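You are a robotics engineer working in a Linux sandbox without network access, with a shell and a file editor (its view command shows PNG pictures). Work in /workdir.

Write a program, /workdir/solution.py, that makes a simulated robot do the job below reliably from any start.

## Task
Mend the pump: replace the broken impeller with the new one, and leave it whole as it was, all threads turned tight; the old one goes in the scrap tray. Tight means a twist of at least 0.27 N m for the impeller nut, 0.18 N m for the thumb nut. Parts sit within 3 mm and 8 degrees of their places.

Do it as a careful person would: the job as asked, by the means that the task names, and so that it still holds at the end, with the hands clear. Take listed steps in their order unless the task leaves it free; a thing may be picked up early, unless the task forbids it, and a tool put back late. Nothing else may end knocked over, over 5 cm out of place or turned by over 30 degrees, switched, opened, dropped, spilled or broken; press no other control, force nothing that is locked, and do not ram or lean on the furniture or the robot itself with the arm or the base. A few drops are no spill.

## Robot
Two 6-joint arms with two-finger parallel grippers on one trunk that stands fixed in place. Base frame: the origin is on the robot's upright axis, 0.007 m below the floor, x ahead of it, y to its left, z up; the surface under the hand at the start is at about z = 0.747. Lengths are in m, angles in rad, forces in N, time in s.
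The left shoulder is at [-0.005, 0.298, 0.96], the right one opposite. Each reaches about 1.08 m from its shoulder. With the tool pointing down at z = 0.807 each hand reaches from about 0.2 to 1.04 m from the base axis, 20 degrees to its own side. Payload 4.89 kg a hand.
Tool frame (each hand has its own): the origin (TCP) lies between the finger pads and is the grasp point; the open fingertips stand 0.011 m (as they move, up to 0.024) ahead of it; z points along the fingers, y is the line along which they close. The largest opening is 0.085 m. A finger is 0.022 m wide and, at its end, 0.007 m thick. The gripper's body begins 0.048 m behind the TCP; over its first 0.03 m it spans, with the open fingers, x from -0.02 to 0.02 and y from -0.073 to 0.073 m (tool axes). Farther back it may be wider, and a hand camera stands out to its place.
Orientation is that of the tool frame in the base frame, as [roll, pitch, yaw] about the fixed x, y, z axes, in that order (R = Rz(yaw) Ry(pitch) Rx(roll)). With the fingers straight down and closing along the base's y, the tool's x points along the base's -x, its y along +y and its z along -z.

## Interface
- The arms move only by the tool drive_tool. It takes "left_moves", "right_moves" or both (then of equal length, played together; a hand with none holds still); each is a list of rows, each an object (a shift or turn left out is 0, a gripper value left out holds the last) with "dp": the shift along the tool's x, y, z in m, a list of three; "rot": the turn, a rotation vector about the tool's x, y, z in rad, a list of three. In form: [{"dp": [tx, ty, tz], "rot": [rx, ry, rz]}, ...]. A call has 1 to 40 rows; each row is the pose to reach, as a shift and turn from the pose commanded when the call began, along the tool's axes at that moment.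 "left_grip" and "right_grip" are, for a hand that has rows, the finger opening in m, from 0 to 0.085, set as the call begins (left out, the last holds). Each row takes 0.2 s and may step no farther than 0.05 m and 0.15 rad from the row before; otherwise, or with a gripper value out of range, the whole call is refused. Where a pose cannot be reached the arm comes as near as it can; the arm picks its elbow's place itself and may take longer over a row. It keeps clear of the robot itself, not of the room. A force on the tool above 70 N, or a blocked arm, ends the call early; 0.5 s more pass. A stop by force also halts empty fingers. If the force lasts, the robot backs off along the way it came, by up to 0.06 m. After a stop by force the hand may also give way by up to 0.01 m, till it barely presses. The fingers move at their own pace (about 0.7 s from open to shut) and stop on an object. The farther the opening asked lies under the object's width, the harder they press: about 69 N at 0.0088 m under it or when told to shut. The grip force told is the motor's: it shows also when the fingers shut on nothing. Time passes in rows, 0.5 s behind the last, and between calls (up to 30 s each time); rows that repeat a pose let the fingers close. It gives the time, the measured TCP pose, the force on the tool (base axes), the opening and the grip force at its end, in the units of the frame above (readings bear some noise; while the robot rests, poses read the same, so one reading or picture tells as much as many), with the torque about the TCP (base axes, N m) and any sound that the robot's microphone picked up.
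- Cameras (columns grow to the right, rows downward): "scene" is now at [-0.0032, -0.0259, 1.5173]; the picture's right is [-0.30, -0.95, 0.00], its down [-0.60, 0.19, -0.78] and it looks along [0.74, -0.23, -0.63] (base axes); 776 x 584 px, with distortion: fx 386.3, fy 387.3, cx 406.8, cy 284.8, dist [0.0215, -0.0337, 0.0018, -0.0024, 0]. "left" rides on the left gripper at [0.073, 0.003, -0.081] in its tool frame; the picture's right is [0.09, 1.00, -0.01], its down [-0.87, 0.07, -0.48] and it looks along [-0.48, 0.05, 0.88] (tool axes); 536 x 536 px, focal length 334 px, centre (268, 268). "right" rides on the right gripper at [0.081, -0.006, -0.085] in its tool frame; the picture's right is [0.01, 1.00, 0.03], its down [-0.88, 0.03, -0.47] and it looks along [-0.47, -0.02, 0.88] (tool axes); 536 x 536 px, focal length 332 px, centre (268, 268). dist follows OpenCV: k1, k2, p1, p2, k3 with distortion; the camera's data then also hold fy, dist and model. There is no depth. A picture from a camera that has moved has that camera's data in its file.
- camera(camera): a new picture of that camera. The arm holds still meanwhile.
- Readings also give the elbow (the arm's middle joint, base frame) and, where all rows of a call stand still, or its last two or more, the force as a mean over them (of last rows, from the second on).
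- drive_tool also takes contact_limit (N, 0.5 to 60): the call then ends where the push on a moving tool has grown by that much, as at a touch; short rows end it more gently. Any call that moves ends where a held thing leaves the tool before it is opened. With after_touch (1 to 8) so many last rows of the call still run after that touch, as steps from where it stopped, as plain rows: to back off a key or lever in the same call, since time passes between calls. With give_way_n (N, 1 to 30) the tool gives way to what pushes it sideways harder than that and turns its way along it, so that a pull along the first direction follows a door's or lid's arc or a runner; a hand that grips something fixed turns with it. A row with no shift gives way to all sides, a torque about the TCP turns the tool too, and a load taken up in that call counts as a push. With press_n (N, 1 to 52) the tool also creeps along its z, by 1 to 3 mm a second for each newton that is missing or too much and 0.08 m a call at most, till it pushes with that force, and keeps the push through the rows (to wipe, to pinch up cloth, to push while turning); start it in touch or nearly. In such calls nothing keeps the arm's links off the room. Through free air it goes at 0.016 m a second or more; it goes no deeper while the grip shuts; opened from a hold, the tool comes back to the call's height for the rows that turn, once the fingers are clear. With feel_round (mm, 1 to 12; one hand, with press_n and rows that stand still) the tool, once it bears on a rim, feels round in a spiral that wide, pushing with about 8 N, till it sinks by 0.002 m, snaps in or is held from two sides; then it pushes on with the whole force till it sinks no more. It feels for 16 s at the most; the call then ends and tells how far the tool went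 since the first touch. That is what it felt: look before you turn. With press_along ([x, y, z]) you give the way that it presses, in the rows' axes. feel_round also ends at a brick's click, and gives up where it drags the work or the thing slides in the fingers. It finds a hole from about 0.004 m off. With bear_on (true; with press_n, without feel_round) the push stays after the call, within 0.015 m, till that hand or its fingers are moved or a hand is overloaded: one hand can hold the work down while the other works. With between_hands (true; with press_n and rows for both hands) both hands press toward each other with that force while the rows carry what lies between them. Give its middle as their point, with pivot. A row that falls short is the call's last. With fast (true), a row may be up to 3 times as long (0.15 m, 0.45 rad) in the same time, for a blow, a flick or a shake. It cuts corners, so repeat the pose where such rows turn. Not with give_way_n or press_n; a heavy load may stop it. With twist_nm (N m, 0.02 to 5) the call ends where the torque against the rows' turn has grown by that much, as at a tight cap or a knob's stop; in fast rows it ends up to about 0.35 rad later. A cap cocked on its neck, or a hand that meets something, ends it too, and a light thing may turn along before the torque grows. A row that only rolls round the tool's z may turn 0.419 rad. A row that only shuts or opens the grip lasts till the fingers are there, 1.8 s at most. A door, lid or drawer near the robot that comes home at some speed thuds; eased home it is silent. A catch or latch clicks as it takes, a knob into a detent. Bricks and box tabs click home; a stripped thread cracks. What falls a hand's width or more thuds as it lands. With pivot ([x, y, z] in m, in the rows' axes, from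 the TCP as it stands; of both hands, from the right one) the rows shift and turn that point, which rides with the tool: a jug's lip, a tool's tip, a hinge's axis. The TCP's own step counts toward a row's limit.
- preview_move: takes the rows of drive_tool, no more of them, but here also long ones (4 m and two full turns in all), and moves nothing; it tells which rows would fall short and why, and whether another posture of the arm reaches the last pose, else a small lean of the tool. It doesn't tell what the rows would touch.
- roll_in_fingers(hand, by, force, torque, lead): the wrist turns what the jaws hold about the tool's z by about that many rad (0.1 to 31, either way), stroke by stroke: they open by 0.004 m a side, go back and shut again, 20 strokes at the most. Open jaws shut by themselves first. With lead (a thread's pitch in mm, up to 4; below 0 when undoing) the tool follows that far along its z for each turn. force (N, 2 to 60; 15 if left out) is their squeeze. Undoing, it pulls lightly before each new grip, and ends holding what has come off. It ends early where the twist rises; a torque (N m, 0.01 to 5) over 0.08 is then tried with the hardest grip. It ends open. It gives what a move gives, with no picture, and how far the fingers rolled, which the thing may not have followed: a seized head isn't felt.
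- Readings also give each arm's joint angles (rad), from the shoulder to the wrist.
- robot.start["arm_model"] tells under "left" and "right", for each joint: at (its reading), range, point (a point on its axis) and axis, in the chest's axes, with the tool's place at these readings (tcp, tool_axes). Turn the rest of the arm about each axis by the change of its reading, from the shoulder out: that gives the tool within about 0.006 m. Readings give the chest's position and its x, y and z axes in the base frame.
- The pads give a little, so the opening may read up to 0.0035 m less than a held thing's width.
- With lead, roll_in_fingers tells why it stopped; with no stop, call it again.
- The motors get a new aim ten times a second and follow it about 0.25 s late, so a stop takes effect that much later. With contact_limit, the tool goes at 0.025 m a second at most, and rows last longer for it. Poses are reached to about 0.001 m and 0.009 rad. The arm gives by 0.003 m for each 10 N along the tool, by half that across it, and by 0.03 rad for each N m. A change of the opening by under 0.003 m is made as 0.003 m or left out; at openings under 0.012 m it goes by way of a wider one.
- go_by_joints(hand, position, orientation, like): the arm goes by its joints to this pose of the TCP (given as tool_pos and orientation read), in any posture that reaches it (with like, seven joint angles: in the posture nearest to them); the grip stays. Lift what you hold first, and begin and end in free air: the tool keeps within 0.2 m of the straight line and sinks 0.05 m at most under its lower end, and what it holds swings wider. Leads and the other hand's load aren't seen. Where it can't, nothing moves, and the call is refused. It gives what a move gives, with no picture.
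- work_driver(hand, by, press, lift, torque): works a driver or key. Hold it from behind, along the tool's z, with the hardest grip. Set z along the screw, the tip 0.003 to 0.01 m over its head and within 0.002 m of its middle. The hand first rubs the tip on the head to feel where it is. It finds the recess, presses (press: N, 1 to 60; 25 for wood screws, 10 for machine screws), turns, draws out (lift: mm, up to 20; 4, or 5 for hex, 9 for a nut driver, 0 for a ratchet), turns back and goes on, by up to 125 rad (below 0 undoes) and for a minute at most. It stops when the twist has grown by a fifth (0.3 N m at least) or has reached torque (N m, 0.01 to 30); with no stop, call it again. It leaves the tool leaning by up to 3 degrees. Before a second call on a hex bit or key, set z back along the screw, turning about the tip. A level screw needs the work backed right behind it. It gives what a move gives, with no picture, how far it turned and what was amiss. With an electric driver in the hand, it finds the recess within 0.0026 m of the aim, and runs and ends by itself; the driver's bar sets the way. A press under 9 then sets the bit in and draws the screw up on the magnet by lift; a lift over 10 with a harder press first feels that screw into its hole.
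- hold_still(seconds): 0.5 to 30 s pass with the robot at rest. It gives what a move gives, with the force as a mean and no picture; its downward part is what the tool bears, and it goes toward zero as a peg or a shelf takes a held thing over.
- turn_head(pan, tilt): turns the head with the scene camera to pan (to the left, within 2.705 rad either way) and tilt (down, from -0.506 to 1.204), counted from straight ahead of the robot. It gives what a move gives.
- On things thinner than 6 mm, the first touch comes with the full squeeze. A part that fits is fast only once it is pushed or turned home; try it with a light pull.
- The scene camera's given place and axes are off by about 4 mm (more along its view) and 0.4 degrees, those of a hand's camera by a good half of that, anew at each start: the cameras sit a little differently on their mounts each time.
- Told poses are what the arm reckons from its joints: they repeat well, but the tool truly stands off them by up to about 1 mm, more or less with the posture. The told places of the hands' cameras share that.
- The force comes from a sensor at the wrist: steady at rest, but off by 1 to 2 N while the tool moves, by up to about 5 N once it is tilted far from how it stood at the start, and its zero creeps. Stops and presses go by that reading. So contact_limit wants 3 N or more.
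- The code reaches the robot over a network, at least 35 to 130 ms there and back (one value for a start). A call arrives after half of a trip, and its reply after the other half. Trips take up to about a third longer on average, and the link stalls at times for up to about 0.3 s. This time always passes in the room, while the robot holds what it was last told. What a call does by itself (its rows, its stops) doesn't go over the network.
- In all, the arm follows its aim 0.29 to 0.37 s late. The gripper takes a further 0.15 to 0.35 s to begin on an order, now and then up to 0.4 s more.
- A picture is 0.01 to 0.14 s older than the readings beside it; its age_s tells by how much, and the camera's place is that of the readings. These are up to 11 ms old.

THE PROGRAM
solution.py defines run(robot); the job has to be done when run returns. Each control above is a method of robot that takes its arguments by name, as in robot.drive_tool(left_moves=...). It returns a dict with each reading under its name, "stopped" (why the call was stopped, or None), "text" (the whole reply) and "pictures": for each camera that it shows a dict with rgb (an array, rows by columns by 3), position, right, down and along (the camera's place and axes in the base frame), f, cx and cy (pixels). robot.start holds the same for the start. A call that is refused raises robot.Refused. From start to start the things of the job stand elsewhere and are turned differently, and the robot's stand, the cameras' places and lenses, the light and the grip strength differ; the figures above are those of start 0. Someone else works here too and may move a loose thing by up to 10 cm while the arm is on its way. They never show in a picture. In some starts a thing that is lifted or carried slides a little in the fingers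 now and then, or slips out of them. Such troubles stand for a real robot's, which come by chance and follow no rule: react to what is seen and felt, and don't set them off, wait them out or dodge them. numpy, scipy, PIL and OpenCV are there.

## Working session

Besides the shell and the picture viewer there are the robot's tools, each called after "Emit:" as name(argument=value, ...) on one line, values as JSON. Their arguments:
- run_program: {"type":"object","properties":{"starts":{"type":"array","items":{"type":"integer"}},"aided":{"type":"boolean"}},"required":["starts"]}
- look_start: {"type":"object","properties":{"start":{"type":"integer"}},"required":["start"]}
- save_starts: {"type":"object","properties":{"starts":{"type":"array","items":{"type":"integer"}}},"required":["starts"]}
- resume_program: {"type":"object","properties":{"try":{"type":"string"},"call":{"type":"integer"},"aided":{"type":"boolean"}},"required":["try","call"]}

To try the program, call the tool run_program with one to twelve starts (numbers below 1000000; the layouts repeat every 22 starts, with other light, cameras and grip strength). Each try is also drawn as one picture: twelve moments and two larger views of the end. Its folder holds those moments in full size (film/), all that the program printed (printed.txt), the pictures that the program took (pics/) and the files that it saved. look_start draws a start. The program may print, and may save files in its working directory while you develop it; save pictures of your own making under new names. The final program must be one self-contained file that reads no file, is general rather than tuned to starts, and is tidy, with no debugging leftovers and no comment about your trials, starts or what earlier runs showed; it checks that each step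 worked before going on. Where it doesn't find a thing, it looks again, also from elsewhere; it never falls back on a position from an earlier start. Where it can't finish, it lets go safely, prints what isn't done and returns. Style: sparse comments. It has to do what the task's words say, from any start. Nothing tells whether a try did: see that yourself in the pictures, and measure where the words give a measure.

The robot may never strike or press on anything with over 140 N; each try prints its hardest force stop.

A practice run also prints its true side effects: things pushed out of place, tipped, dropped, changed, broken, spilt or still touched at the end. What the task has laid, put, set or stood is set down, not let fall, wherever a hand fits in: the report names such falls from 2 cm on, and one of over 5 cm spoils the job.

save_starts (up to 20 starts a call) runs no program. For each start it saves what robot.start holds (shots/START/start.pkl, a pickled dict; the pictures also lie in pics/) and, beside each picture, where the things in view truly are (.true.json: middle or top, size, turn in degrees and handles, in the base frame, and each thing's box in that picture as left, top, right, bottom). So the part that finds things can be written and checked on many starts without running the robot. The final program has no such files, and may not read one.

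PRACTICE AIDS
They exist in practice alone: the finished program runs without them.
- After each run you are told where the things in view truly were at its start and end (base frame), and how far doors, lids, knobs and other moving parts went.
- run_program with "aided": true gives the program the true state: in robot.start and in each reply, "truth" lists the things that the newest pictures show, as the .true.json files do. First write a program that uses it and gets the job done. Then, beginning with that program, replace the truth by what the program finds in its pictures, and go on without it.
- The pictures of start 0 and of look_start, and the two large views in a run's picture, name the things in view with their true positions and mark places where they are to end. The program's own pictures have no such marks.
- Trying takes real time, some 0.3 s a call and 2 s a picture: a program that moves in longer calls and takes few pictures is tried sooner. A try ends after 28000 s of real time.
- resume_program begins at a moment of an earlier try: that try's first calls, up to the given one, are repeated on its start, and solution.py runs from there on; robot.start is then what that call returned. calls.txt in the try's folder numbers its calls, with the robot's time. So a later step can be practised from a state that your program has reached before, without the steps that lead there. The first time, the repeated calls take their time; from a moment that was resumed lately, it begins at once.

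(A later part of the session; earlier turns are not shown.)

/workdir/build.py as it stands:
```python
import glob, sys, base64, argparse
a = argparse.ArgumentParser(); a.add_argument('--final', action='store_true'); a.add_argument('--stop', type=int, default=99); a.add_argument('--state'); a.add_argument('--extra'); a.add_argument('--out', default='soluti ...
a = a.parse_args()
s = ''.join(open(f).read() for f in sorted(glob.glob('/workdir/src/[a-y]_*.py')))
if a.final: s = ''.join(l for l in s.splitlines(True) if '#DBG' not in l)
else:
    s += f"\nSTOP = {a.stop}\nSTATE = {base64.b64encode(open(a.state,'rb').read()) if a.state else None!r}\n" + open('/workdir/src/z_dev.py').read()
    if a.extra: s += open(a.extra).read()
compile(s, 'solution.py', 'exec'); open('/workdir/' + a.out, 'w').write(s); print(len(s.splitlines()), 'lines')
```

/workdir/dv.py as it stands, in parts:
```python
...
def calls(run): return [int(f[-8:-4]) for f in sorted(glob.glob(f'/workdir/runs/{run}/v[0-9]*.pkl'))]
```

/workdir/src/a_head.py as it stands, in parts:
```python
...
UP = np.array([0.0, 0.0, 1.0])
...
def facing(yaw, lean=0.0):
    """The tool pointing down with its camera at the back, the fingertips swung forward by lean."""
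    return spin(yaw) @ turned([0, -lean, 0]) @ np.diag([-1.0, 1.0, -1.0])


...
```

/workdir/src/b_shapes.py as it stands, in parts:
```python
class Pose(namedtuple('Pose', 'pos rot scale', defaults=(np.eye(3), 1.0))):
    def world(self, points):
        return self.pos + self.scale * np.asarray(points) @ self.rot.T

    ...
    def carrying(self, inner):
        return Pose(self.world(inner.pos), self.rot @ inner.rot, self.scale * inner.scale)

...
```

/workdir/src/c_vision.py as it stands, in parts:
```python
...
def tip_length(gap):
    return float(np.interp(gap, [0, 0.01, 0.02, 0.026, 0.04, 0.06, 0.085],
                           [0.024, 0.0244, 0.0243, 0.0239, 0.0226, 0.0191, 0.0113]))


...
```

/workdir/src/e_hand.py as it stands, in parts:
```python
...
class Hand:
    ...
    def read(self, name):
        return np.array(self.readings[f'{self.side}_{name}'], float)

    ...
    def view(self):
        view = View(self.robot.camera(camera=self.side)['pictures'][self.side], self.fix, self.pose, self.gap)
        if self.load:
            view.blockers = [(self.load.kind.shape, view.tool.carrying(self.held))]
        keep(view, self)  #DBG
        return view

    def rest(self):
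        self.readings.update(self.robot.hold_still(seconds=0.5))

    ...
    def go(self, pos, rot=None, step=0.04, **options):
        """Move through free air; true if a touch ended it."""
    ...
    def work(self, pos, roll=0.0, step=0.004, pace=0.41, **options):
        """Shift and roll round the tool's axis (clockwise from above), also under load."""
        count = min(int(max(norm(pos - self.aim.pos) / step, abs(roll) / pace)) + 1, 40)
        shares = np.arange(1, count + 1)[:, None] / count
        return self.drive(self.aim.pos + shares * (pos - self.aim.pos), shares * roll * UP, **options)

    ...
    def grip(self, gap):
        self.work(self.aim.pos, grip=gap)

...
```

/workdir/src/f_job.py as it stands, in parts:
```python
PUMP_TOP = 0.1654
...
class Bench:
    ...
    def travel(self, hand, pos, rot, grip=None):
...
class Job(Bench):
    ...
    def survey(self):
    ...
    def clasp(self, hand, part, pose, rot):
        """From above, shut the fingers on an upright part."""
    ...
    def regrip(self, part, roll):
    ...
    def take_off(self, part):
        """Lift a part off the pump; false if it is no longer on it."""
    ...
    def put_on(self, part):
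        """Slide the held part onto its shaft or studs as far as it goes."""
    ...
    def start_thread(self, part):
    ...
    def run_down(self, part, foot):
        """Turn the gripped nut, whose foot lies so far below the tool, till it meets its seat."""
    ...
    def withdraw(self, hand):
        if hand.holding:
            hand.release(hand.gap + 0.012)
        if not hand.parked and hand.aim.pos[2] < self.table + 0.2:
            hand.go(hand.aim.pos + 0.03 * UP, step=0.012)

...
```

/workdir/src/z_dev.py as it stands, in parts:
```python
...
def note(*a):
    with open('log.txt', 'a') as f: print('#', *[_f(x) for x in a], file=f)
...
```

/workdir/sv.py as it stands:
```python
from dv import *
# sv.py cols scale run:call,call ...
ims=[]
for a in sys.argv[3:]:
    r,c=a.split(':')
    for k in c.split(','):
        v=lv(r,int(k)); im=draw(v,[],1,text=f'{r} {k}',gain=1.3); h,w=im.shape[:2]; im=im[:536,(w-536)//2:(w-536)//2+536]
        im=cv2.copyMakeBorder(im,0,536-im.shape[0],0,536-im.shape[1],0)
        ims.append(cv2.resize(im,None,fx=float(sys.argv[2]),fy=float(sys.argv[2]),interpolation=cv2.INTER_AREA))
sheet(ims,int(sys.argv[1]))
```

View /workdir/tmp/a.png

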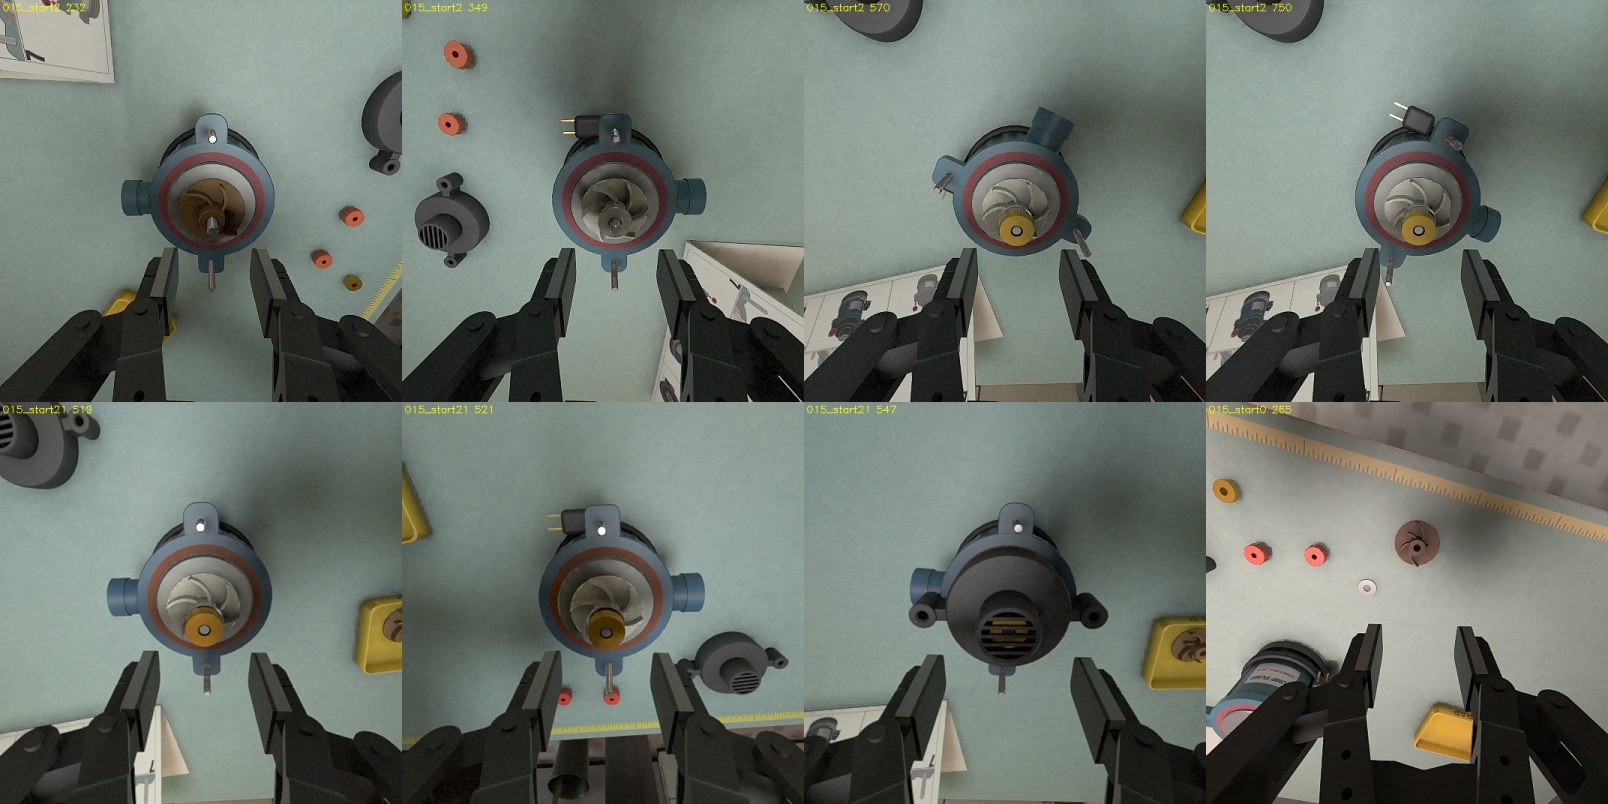

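```bash
cd /workdir && cat > x1.py <<'E'

def _run(robot):
    job = Job(robot); job.survey(); h = job.hand
    neck = job.pump.world([0, 0, PUMP_TOP])
    job.travel(h, neck + 0.05 * UP, facing(0), 0.06)
    z0 = h.read('ft_force')[2]
    job.clasp(h, job.cover, job.pump.carrying(Pose(job.cover.seat)), facing(0))
    h.grip(0); p = h.aim.pos
    out = []
    for dz in (0, -0.010):
        h.work(p + dz * UP); T = []
        for a in (.08, .08, .08, -.08, -.08, -.08):
            h.work(h.aim.pos, a, pace=0.05); T.append(float(h.read('ft_torque')[2]))
        out.append((round(h.read('ft_force')[2] - z0, 1), T))
    h.work(p); h.work(p + 0.012 * UP); w = h.read('ft_force')[2] - z0; h.work(p)
    print('grip', h.read('grasp_force'), 'weight', round(w, 1), out)
    job.withdraw(h)
E
python3 build.py --extra x1.py
```

```text
1276 lines
```

Emit:
run_program(starts=[2,0,4,9,15,17,24,44], aided=true)

```text
start 2: the program ran to its end; ended at 71 s after 51 calls; force stops 0; side effects: none; picture: runs/016_start2/film.png
truly, at the start (base frame, m): spare sump pump middle [0.743, 0.101, 0.809], turned -86.0 degrees; new impeller middle [0.79, -0.145, 0.742], turned 96.0 degrees; intake cover middle [0.733, 0.1, 0.867], turned -86.0 degrees; thumb nut middle [0.729, 0.161, 0.875], turned -86.0 degrees; thumb nut middle [0.737, 0.04, 0.875], turned -86.0 degrees; scrap top [0.773, 0.405, 0.735], turned -108.0 degrees
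truly, at the end (base frame, m): spare sump pump middle [0.744, 0.102, 0.809], turned -85.0 degrees; new impeller middle [0.79, -0.145, 0.742], turned 96.0 degrees; intake cover middle [0.734, 0.101, 0.867], turned -85.0 degrees; impeller nut middle [0.734, 0.101, 0.881], turned -85.0 degrees; thumb nut middle [0.729, 0.162, 0.875], turned -85.0 degrees; thumb nut middle [0.739, 0.04, 0.875], turned -85.0 degrees; scrap top [0.773, 0.405, 0.735], turned -108.0 degrees; scrap tray middle [0.773, 0.405, 0.744], turned -108.0 degrees; sump pump leaflet middle [1.001, -0.13, 0.854], turned -75.0 degrees
grip 80.5 weight -11.4 [(np.float64(-0.3), [0.14, 0.14, 0.09, -0.16, -0.15, -0.14]), (np.float64(16.7), [0.38, 0.36, 0.36, -0.35, -0.34, -0.38])]

start 0: the program ran to its end; ended at 68 s after 52 calls; force stops 0; side effects: none; picture: runs/016_start0/film.png
truly, at the start (base frame, m): spare sump pump middle [0.795, -0.295, 0.826], turned -104.0 degrees; new impeller middle [0.74, -0.519, 0.758], turned -9.0 degrees; intake cover middle [0.785, -0.293, 0.885], turned -104.0 degrees; impeller nut middle [0.785, -0.293, 0.899], turned -104.0 degrees; thumb nut middle [0.799, -0.233, 0.895], turned 70.0 degrees; thumb nut middle [0.77, -0.353, 0.894], turned -104.0 degrees; scrap top [0.921, -0.007, 0.751], turned -109.0 degrees
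truly, at the end (base frame, m): spare sump pump middle [0.795, -0.295, 0.826], turned -107.0 degrees; new impeller middle [0.74, -0.519, 0.758], turned -9.0 degrees; intake cover middle [0.785, -0.292, 0.885], turned -106.0 degrees; impeller nut middle [0.785, -0.292, 0.899], turned -107.0 degrees; thumb nut middle [0.803, -0.233, 0.895], turned 67.0 degrees; thumb nut middle [0.767, -0.351, 0.894], turned -107.0 degrees; scrap top [0.921, -0.007, 0.751], turned -109.0 degrees; scrap tray middle [0.921, -0.007, 0.76], turned -109.0 degrees; sump pump leaflet middle [0.965, -0.644, 0.879], turned -99.0 degrees
grip 67.8 weight -22.9 [(np.float64(-0.1), [1.19, 1.06, 1.18, -0.64, -0.88, -1.1]), (np.float64(13.6), [1.4, 1.42, 1.57, -0.88, -1.85, -1.36])]

start 4: the program ran to its end; ended at 74 s after 51 calls; force stops 0; side effects: none; picture: runs/016_start4/film.png
truly, at the start (base frame, m): spare sump pump middle [0.72, -0.238, 0.812], turned -102.0 degrees; new impeller middle [0.71, -0.455, 0.749], turned 166.0 degrees; intake cover middle [0.711, -0.236, 0.867], turned -102.0 degrees; thumb nut middle [0.723, -0.18, 0.876], turned -169.0 degrees; thumb nut middle [0.699, -0.292, 0.875], turned -102.0 degrees; scrap top [0.825, -0.015, 0.742], turned -133.0 degrees
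truly, at the end (base frame, m): spare sump pump middle [0.72, -0.238, 0.812], turned -103.0 degrees; new impeller middle [0.71, -0.455, 0.749], turned 166.0 degrees; intake cover middle [0.712, -0.236, 0.867], turned -103.0 degrees; impeller nut middle [0.711, -0.236, 0.881], turned 47.0 degrees; thumb nut middle [0.724, -0.18, 0.876], turned -170.0 degrees; thumb nut middle [0.699, -0.292, 0.875], turned -103.0 degrees; scrap top [0.825, -0.015, 0.742], turned -133.0 degrees; scrap tray middle [0.825, -0.015, 0.751], turned -133.0 degrees; sump pump leaflet middle [0.935, -0.551, 0.867], turned -116.0 degrees
grip 66.0 weight -24.7 [(np.float64(0.7), [0.36, 0.36, 0.35, -0.33, -0.34, -0.34]), (np.float64(19.7), [0.58, 0.6, 0.59, -0.59, -0.59, -0.6])]

start 9: the program ran to its end; ended at 75 s after 54 calls; force stops 0; side effects: none; picture: runs/016_start9/film.png
truly, at the start (base frame, m): spare sump pump middle [0.773, -0.12, 0.808], turned -97.0 degrees; new impeller middle [0.746, -0.349, 0.744], turned -7.0 degrees; intake cover middle [0.764, -0.119, 0.865], turned -97.0 degrees; thumb nut middle [0.771, -0.061, 0.873], turned 82.0 degrees; thumb nut middle [0.757, -0.177, 0.873], turned -97.0 degrees; scrap top [0.876, 0.178, 0.738], turned -69.0 degrees
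truly, at the end (base frame, m): spare sump pump middle [0.775, -0.122, 0.808], turned -104.0 degrees; new impeller middle [0.746, -0.349, 0.744], turned -7.0 degrees; intake cover middle [0.766, -0.12, 0.865], turned -104.0 degrees; impeller nut middle [0.766, -0.12, 0.879], turned -31.0 degrees; thumb nut middle [0.78, -0.063, 0.873], turned 75.0 degrees; thumb nut middle [0.751, -0.177, 0.873], turned -104.0 degrees; scrap top [0.876, 0.178, 0.738], turned -69.0 degrees; scrap tray middle [0.876, 0.178, 0.747], turned -69.0 degrees; sump pump leaflet middle [1.006, -0.432, 0.866], turned -79.0 degrees
grip 45.5 weight -20.4 [(np.float64(2.5), [0.42, 0.51, 0.53, -0.34, -0.42, -0.5]), (np.float64(17.5), [0.87, 0.86, 0.8, -0.67, -0.49, -0.81])]

start 15: the program ran to its end; ended at 71 s after 51 calls; force stops 0; side effects: none; picture: runs/016_start15/film.png
truly, at the start (base frame, m): spare sump pump middle [0.742, 0.161, 0.809], turned -81.0 degrees; new impeller middle [0.783, -0.073, 0.746], turned 12.0 degrees; intake cover middle [0.733, 0.159, 0.864], turned -81.0 degrees; thumb nut middle [0.724, 0.216, 0.872], turned -81.0 degrees; thumb nut middle [0.742, 0.103, 0.872], turned -81.0 degrees; scrap top [0.761, 0.44, 0.74], turned -74.0 degrees; scrap tray middle [0.761, 0.44, 0.749], turned -74.0 degrees
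truly, at the end (base frame, m): spare sump pump middle [0.739, 0.161, 0.809], turned -77.0 degrees; new impeller middle [0.783, -0.073, 0.746], turned 12.0 degrees; intake cover middle [0.73, 0.159, 0.864], turned -77.0 degrees; impeller nut middle [0.73, 0.159, 0.879], turned 68.0 degrees; thumb nut middle [0.718, 0.215, 0.872], turned -77.0 degrees; thumb nut middle [0.743, 0.103, 0.872], turned -77.0 degrees; scrap top [0.761, 0.44, 0.74], turned -74.0 degrees; scrap tray middle [0.761, 0.44, 0.749], turned -74.0 degrees; sump pump leaflet middle [1.074, -0.04, 0.865], turned -76.0 degrees
grip 72.0 weight -15.1 [(np.float64(0.8), [0.11, -0.05, 0.73, -0.12, -0.28, -0.11]), (np.float64(16.7), [0.83, 1.71, 1.35, -0.73, -1.54, -1.39])]

start 17: the program ran to its end; ended at 69 s after 54 calls; force stops 0; side effects: none; picture: runs/016_start17/film.png
truly, at the start (base frame, m): spare sump pump middle [0.739, -0.17, 0.824], turned -100.0 degrees; new impeller middle [0.733, -0.346, 0.759], turned -11.0 degrees; intake cover middle [0.73, -0.168, 0.881], turned -100.0 degrees; impeller nut middle [0.73, -0.168, 0.895], turned -100.0 degrees; thumb nut middle [0.741, -0.11, 0.889], turned -100.0 degrees; thumb nut middle [0.719, -0.227, 0.89], turned 39.0 degrees; scrap top [0.804, 0.147, 0.752], turned -100.0 degrees; sump pump leaflet middle [0.972, -0.459, 0.871], turned -90.0 degrees; scrap tray middle [0.804, 0.147, 0.761], turned -100.0 degrees
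truly, at the end (base frame, m): spare sump pump middle [0.741, -0.17, 0.824], turned -101.0 degrees; new impeller middle [0.733, -0.346, 0.759], turned -11.0 degrees; intake cover middle [0.731, -0.168, 0.881], turned -101.0 degrees; impeller nut middle [0.731, -0.168, 0.895], turned -101.0 degrees; thumb nut middle [0.743, -0.11, 0.889], turned -100.0 degrees; thumb nut middle [0.72, -0.226, 0.89], turned 38.0 degrees; scrap top [0.804, 0.147, 0.752], turned -100.0 degrees; scrap tray middle [0.804, 0.147, 0.761], turned -100.0 degrees; sump pump leaflet middle [0.972, -0.459, 0.871], turned -90.0 degrees
grip 95.6 weight -27.9 [(np.float64(0.8), [0.27, 0.24, 0.29, -0.3, -0.28, -0.31]), (np.float64(19.9), [0.48, 0.5, 0.48, -0.54, -0.51, -0.48])]

start 24: the program ran to its end; ended at 76 s after 51 calls; force stops 0; side effects: none; picture: runs/016_start24/film.png
truly, at the start (base frame, m): spare sump pump middle [0.743, 0.101, 0.809], turned -86.0 degrees; new impeller middle [0.79, -0.145, 0.742], turned 96.0 degrees; intake cover middle [0.733, 0.1, 0.867], turned -86.0 degrees; thumb nut middle [0.729, 0.161, 0.875], turned -86.0 degrees; thumb nut middle [0.737, 0.04, 0.875], turned -86.0 degrees; scrap top [0.773, 0.405, 0.735], turned -108.0 degrees
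truly, at the end (base frame, m): spare sump pump middle [0.741, 0.102, 0.809], turned -77.0 degrees; new impeller middle [0.79, -0.145, 0.742], turned 96.0 degrees; intake cover middle [0.732, 0.1, 0.867], turned -77.0 degrees; impeller nut middle [0.732, 0.1, 0.881], turned -77.0 degrees; thumb nut middle [0.718, 0.159, 0.875], turned -77.0 degrees; thumb nut middle [0.746, 0.041, 0.875], turned -77.0 degrees; broken impeller middle [0.732, 0.1, 0.862], turned -77.0 degrees; scrap top [0.773, 0.405, 0.735], turned -108.0 degrees; scrap tray middle [0.773, 0.405, 0.744], turned -108.0 degrees; sump pump leaflet middle [1.001, -0.13, 0.854], turned -75.0 degrees
grip 52.4 weight -21.9 [(np.float64(-0.2), [0.08, 0.1, 0.25, -0.01, -0.11, -0.25]), (np.float64(14.9), [1.33, 1.31, 1.17, -1.35, -1.33, -0.67])]

start 44: the program ran to its end; ended at 71 s after 52 calls; force stops 0; side effects: none; picture: runs/016_start44/film.png
truly, at the start (base frame, m): spare sump pump middle [0.795, -0.295, 0.826], turned -104.0 degrees; new impeller middle [0.74, -0.519, 0.758], turned -9.0 degrees; intake cover middle [0.785, -0.293, 0.886], turned -104.0 degrees; thumb nut middle [0.8, -0.233, 0.896], turned 110.0 degrees; thumb nut middle [0.77, -0.353, 0.894], turned -104.0 degrees; scrap top [0.921, -0.007, 0.751], turned -109.0 degrees
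truly, at the end (base frame, m): spare sump pump middle [0.795, -0.297, 0.826], turned -104.0 degrees; new impeller middle [0.74, -0.519, 0.758], turned -9.0 degrees; intake cover middle [0.786, -0.295, 0.886], turned -105.0 degrees; impeller nut middle [0.786, -0.295, 0.9], turned -104.0 degrees; thumb nut middle [0.801, -0.234, 0.896], turned 110.0 degrees; thumb nut middle [0.77, -0.355, 0.894], turned -104.0 degrees; scrap top [0.921, -0.007, 0.751], turned -109.0 degrees; scrap tray middle [0.921, -0.007, 0.759], turned -109.0 degrees; sump pump leaflet middle [0.965, -0.644, 0.878], turned -99.0 degrees
grip 71.9 weight -26.7 [(np.float64(0.3), [0.44, 0.44, 0.42, -0.39, -0.39, -0.42]), (np.float64(19.5), [0.6, 0.75, 0.78, -0.79, -0.69, -0.77])]
```

```bash
cd /workdir && cat > x2.py <<'E'

def _tr(job, name='thumb'):
    job.hand.view()
    P = [t for t in _LAST['truth'] if 'spare' in t['name']]
    return [(t['yaw'], t['foot_top_z'][0]) for t in _LAST['truth'] if name in t['name']], P and P[0]['yaw']
def _run(robot):
    job = Job(robot); job.survey(); h = job.hand
    for yaw in (0.0, 0.7):
        rot = facing(yaw * h.sense, 0.8)
        job.travel(h, job.pump.pos + 0.05 * UP - 0.15 * rot[:, 2], rot, 0.085); h.view()
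    h.go(h.aim.pos + 0.1 * UP)
    part = job.thumbs[1]
    job.take_off(part)
    job.put_on(part)
    note('X on', _tr(job))
    job.start_thread(part)
    note('X started', _tr(job))
    job.run_down(part, tip_length(.025) + .009 * job.pump.scale)
    note('X seat', _tr(job))
    job.regrip(part, -2.0); h.rest(); zero = h.read('ft_torque')[2]; h.grip(0)
    for i in range(40):
        h.work(h.aim.pos, 0.06); a = h.read('ft_torque')[2]; h.rest(); b = h.read('ft_torque')[2]
        note('X', h.roll, a, b, zero, h.read('ft_force'), h.gap, _tr(job) if i % 2 == 0 else '')
        if b > 1.1: break
    job.withdraw(h)
    note('X end', _tr(job))
E
python3 build.py --extra x2.py
```

```text
1285 lines
```

Emit:
run_program(starts=[0,15,24,2], aided=true)

```text
start 0: the program ran to its end; ended at 301 s after 228 calls; force stops 0; side effects: none; picture: runs/017_start0/film.png
truly, at the start (base frame, m): spare sump pump middle [0.795, -0.295, 0.826], turned -104.0 degrees; new impeller middle [0.74, -0.519, 0.758], turned -9.0 degrees; intake cover middle [0.785, -0.293, 0.886], turned -104.0 degrees; impeller nut middle [0.785, -0.293, 0.9], turned -104.0 degrees; thumb nut middle [0.8, -0.233, 0.896], turned 110.0 degrees; thumb nut middle [0.77, -0.353, 0.894], turned -104.0 degrees; scrap top [0.921, -0.007, 0.751], turned -109.0 degrees
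truly, at the end (base frame, m): spare sump pump middle [0.795, -0.295, 0.826], turned -106.0 degrees; new impeller middle [0.74, -0.519, 0.758], turned -9.0 degrees; intake cover middle [0.785, -0.293, 0.886], turned -107.0 degrees; impeller nut middle [0.785, -0.292, 0.9], turned -106.0 degrees; thumb nut middle [0.803, -0.233, 0.896], turned 108.0 degrees; thumb nut middle [0.768, -0.352, 0.894], turned 134.0 degrees; scrap top [0.921, -0.007, 0.751], turned -109.0 degrees; sump pump leaflet middle [0.965, -0.644, 0.878], turned -99.0 degrees; scrap tray middle [0.921, -0.007, 0.759], turned -109.0 degrees

start 15: the program ran to its end; ended at 284 s after 213 calls; force stops 0; side effects: none; picture: runs/017_start15/film.png
truly, at the start (base frame, m): spare sump pump middle [0.742, 0.161, 0.809], turned -81.0 degrees; new impeller middle [0.783, -0.073, 0.746], turned 12.0 degrees; intake cover middle [0.733, 0.159, 0.864], turned -81.0 degrees; thumb nut middle [0.724, 0.216, 0.872], turned -81.0 degrees; thumb nut middle [0.742, 0.103, 0.872], turned -81.0 degrees; scrap top [0.761, 0.44, 0.74], turned -74.0 degrees; scrap tray middle [0.761, 0.44, 0.749], turned -74.0 degrees
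truly, at the end (base frame, m): spare sump pump middle [0.771, 0.164, 0.809], turned -110.0 degrees; new impeller middle [0.783, -0.073, 0.746], turned 12.0 degrees; intake cover middle [0.762, 0.167, 0.864], turned -110.0 degrees; impeller nut middle [0.762, 0.167, 0.879], turned 35.0 degrees; thumb nut middle [0.782, 0.221, 0.872], turned -110.0 degrees; thumb nut middle [0.743, 0.113, 0.872], turned 34.0 degrees; sump pump leaflet middle [1.074, -0.04, 0.865], turned -76.0 degrees; scrap tray middle [0.761, 0.44, 0.749], turned -74.0 degrees

start 24: the program crashed; ended at 217 s after 141 calls; force stops 0; side effects: sp thumb1 is still touched; picture: runs/017_start24/film.png
truly, at the start (base frame, m): spare sump pump middle [0.743, 0.101, 0.809], turned -86.0 degrees; new impeller middle [0.79, -0.145, 0.742], turned 96.0 degrees; intake cover middle [0.733, 0.1, 0.867], turned -86.0 degrees; thumb nut middle [0.729, 0.161, 0.875], turned -86.0 degrees; thumb nut middle [0.737, 0.04, 0.875], turned -86.0 degrees; scrap top [0.773, 0.405, 0.735], turned -108.0 degrees
truly, at the end (base frame, m): spare sump pump middle [0.743, 0.101, 0.809], turned -87.0 degrees; new impeller middle [0.79, -0.145, 0.742], turned 96.0 degrees; intake cover middle [0.733, 0.1, 0.867], turned -87.0 degrees; impeller nut middle [0.733, 0.1, 0.881], turned -87.0 degrees; thumb nut middle [0.729, 0.161, 0.875], turned -87.0 degrees; thumb nut middle [0.737, 0.039, 0.885], turned 80.0 degrees; scrap top [0.773, 0.405, 0.735], turned -108.0 degrees; sump pump leaflet middle [1.001, -0.13, 0.854], turned -75.0 degrees; scrap tray middle [0.773, 0.405, 0.744], turned -108.0 degrees
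Traceback (most recent call last):
  File "solution.py", line 1257, in run
    try: _run(_Spy(robot))
         ~~~~^^^^^^^^^^^^^
  File "solution.py", line 1273, in _run
    job.put_on(part)
    ~~~~~~~~~~^^^^^^
  File "solution.py", line 1090, in put_on
    raise Trouble(f'the {kind.name} does not go on')
<run_path>.Trouble: the thumb nut does not go on

start 2: the program crashed; ended at 208 s after 142 calls; force stops 0; side effects: sp thumb1 is still touched; picture: runs/017_start2/film.png
truly, at the start (base frame, m): spare sump pump middle [0.743, 0.101, 0.809], turned -86.0 degrees; new impeller middle [0.79, -0.145, 0.742], turned 96.0 degrees; intake cover middle [0.733, 0.1, 0.867], turned -86.0 degrees; thumb nut middle [0.729, 0.161, 0.875], turned -86.0 degrees; thumb nut middle [0.737, 0.04, 0.875], turned -86.0 degrees; scrap top [0.773, 0.405, 0.735], turned -108.0 degrees
truly, at the end (base frame, m): spare sump pump middle [0.739, 0.101, 0.809], turned -85.0 degrees; new impeller middle [0.79, -0.145, 0.742], turned 96.0 degrees; intake cover middle [0.729, 0.101, 0.867], turned -85.0 degrees; impeller nut middle [0.729, 0.1, 0.881], turned -85.0 degrees; thumb nut middle [0.723, 0.161, 0.875], turned -85.0 degrees; thumb nut middle [0.738, 0.037, 0.886], turned 80.0 degrees; scrap top [0.773, 0.405, 0.735], turned -108.0 degrees; sump pump leaflet middle [1.001, -0.13, 0.854], turned -75.0 degrees; scrap tray middle [0.773, 0.405, 0.744], turned -108.0 degrees
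Traceback (most recent call last):
  File "solution.py", line 1257, in run
    try: _run(_Spy(robot))
         ~~~~^^^^^^^^^^^^^
  File "solution.py", line 1273, in _run
    job.put_on(part)
    ~~~~~~~~~~^^^^^^
  File "solution.py", line 1090, in put_on
    raise Trouble(f'the {kind.name} does not go on')
<run_path>.Trouble: the thumb nut does not go on
```

```bash
cd /workdir && for s in 0 15 24 2; do echo == $s; grep -E '^# (X|sunk)|heard' runs/017_start$s/log.txt | cut -c3-120 | awk 'NR<7 || /\]\],/ || /heard/' | head -24; done; python3 sv.py 2 1.3 017_start0:$(python3 -c "
from dv import *
print(','.join(str(k) for k in [c for c in calls('017_start0') if c>27][:2]))")
```

```text
== 0
sunk 2.61 [0.000,0.000,0.000]
X on [[[110.0,0.887],[62.0,0.892]],-104.0]
X started [[[110.0,0.887],[89.0,0.891]],-104.0]
X seat [[[110.0,0.887],[-105.0,0.885]],-104.0]
X -1.95 0.120 0.050 0.000 [0.800,-0.700,0.000] 0.026 [[[110.0,0.887],[-108.0,0.885]],-104.0]
X -1.89 0.150 0.060 0.000 [0.500,-0.100,0.800] 0.026 
X -1.83 0.190 0.070 0.000 [-0.500,-0.200,0.800] 0.026 [[[110.0,0.887],[-116.0,0.885]],-104.0]
X -1.71 0.260 0.080 0.000 [-0.400,-0.100,0.100] 0.026 [[[110.0,0.887],[-122.0,0.885]],-104.0]
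X -1.59 0.270 0.110 0.000 [0.200,-0.400,0.600] 0.026 [[[110.0,0.887],[-129.0,0.885]],-104.0]
X -1.47 0.380 0.160 0.000 [-0.600,0.100,0.500] 0.026 [[[110.0,0.887],[-136.0,0.885]],-104.0]
X -1.35 0.480 0.200 0.000 [0.000,-0.200,0.300] 0.026 [[[110.0,0.887],[-143.0,0.885]],-104.0]
X -1.23 0.490 0.210 0.000 [-0.500,0.400,2.20] 0.026 [[[110.0,0.887],[-149.0,0.885]],-104.0]
X -1.11 0.600 0.240 0.000 [2.60,2.90,1.10] 0.025 [[[110.0,0.887],[-154.0,0.885]],-104.0]
X -0.991 0.410 0.160 0.000 [1.000,-0.200,1.70] 0.025 [[[110.0,0.887],[-158.0,0.885]],-104.0]
X -0.871 0.480 0.230 0.000 [0.300,-0.200,1.20] 0.024 [[[110.0,0.887],[-160.0,0.885]],-104.0]
X -0.752 0.650 0.270 0.000 [-2.20,-0.300,1.60] 0.024 [[[110.0,0.887],[-165.0,0.885]],-104.0]
X -0.632 0.690 0.230 0.000 [0.900,-0.900,0.400] 0.024 [[[110.0,0.887],[-171.0,0.885]],-104.0]
X -0.513 0.770 0.280 0.000 [-0.600,-0.500,1.000] 0.024 [[[110.0,0.887],[-178.0,0.885]],-104.0]
X -0.393 0.790 0.320 0.000 [-0.500,-0.100,0.300] 0.024 [[[110.0,0.887],[175.0,0.885]],-104.0]
X -0.278 0.780 0.330 0.000 [-0.700,-0.400,0.900] 0.024 [[[110.0,0.887],[169.0,0.885]],-104.0]
X -0.157 0.920 0.390 0.000 [-0.900,-0.800,0.200] 0.024 [[[110.0,0.887],[162.0,0.885]],-104.0]
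X -0.040 0.960 0.410 0.000 [-0.900,-0.300,1.000] 0.024 [[[110.0,0.887],[156.0,0.885]],-104.0]
X 0.079 0.910 0.450 0.000 [-2.10,0.700,0.400] 0.024 [[[109.0,0.887],[150.0,0.885]],-105.0]
X 0.195 1.000 0.530 0.000 [-4.50,-0.300,0.300] 0.024 [[[109.0,0.887],[144.0,0.885]],-105.0]
== 15
sunk 3.26 [0.000,0.000,0.000]
X on [[[-82.0,0.863],[115.0,0.869]],-82.0]
X started [[[-82.0,0.863],[143.0,0.867]],-82.0]
X seat [[[-82.0,0.863],[107.0,0.863]],-82.0]
X -1.95 0.150 0.110 0.000 [0.000,-0.100,0.600] 0.024 [[[-82.0,0.863],[104.0,0.863]],-82.0]
X -1.88 0.140 0.110 0.000 [-0.100,0.100,1.000] 0.024 
X -1.83 0.230 0.170 0.000 [-0.100,-0.300,0.600] 0.024 [[[-82.0,0.863],[98.0,0.863]],-82.0]
X -1.71 0.320 0.210 0.000 [-0.400,-0.900,0.600] 0.024 [[[-82.0,0.863],[91.0,0.863]],-82.0]
X -1.59 0.410 0.290 0.000 [-0.100,-0.600,0.100] 0.024 [[[-82.0,0.863],[84.0,0.863]],-82.0]
X -1.48 0.450 0.340 0.000 [-0.300,-0.800,1.10] 0.024 [[[-82.0,0.863],[78.0,0.863]],-82.0]
X -1.36 0.390 0.260 0.000 [-5.80,2.60,1.60] 0.024 [[[-86.0,0.864],[71.0,0.863]],-86.0]
X -1.23 0.330 0.240 0.000 [-6.60,5.00,1.60] 0.024 [[[-92.0,0.866],[64.0,0.863]],-92.0]
X -1.11 0.360 0.380 0.000 [-8.10,5.70,3.50] 0.024 [[[-97.0,0.867],[58.0,0.863]],-97.0]
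X -0.993 0.350 0.380 0.000 [-7.20,6.10,4.10] 0.024 [[[-100.0,0.868],[54.0,0.863]],-100.0]
X -0.871 0.340 0.330 0.000 [-6.40,5.30,3.90] 0.023 [[[-103.0,0.868],[50.0,0.863]],-103.0]
X -0.756 0.280 0.290 0.000 [-6.50,5.00,5.30] 0.023 [[[-105.0,0.869],[48.0,0.863]],-105.0]
X -0.639 0.370 0.360 0.000 [-6.10,6.20,5.80] 0.023 [[[-110.0,0.870],[42.0,0.862]],-110.0]
X -0.518 0.390 0.360 0.000 [-6.40,7.40,5.90] 0.022 [[[-115.0,0.871],[36.0,0.862]],-115.0]
X -0.396 0.360 0.320 0.000 [-5.00,6.60,5.20] 0.023 [[[-121.0,0.873],[29.0,0.862]],-121.0]
X -0.281 0.350 0.330 0.000 [-3.70,7.80,5.00] 0.023 [[[-127.0,0.873],[23.0,0.862]],-127.0]
X -0.157 0.420 0.370 0.000 [-3.70,7.70,5.30] 0.023 [[[-133.0,0.874],[16.0,0.862]],-133.0]
X -0.040 0.510 0.480 0.000 [-4.30,6.70,5.10] 0.023 [[[-137.0,0.875],[10.0,0.862]],-137.0]
X 0.082 0.500 0.440 0.000 [-2.70,6.40,4.40] 0.023 [[[-143.0,0.876],[3.00,0.861]],-143.0]
X 0.202 0.430 0.400 0.000 [-2.00,6.10,4.70] 0.023 [[[-148.0,0.876],[-3.00,0.861]],-148.0]
== 24
sunk -1.61 [0.000,0.000,0.000]
sunk -1.51 [0.900,0.000,0.000]
sunk -1.71 [0.450,0.779,0.000]
sunk -2.61 [-0.450,0.779,0.000]
sunk -2.91 [-0.900,0.000,0.000]
sunk -1.71 [-0.450,-0.779,0.000]
== 2
sunk 2.12 [0.000,0.000,0.000]
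sunk 2.02 [0.900,0.000,0.000]
sunk 2.12 [0.450,0.779,0.000]
sunk -1.18 [-0.450,0.779,0.000]
sunk 1.92 [-0.900,0.000,0.000]
sunk 1.92 [-0.450,-0.779,0.000]
```

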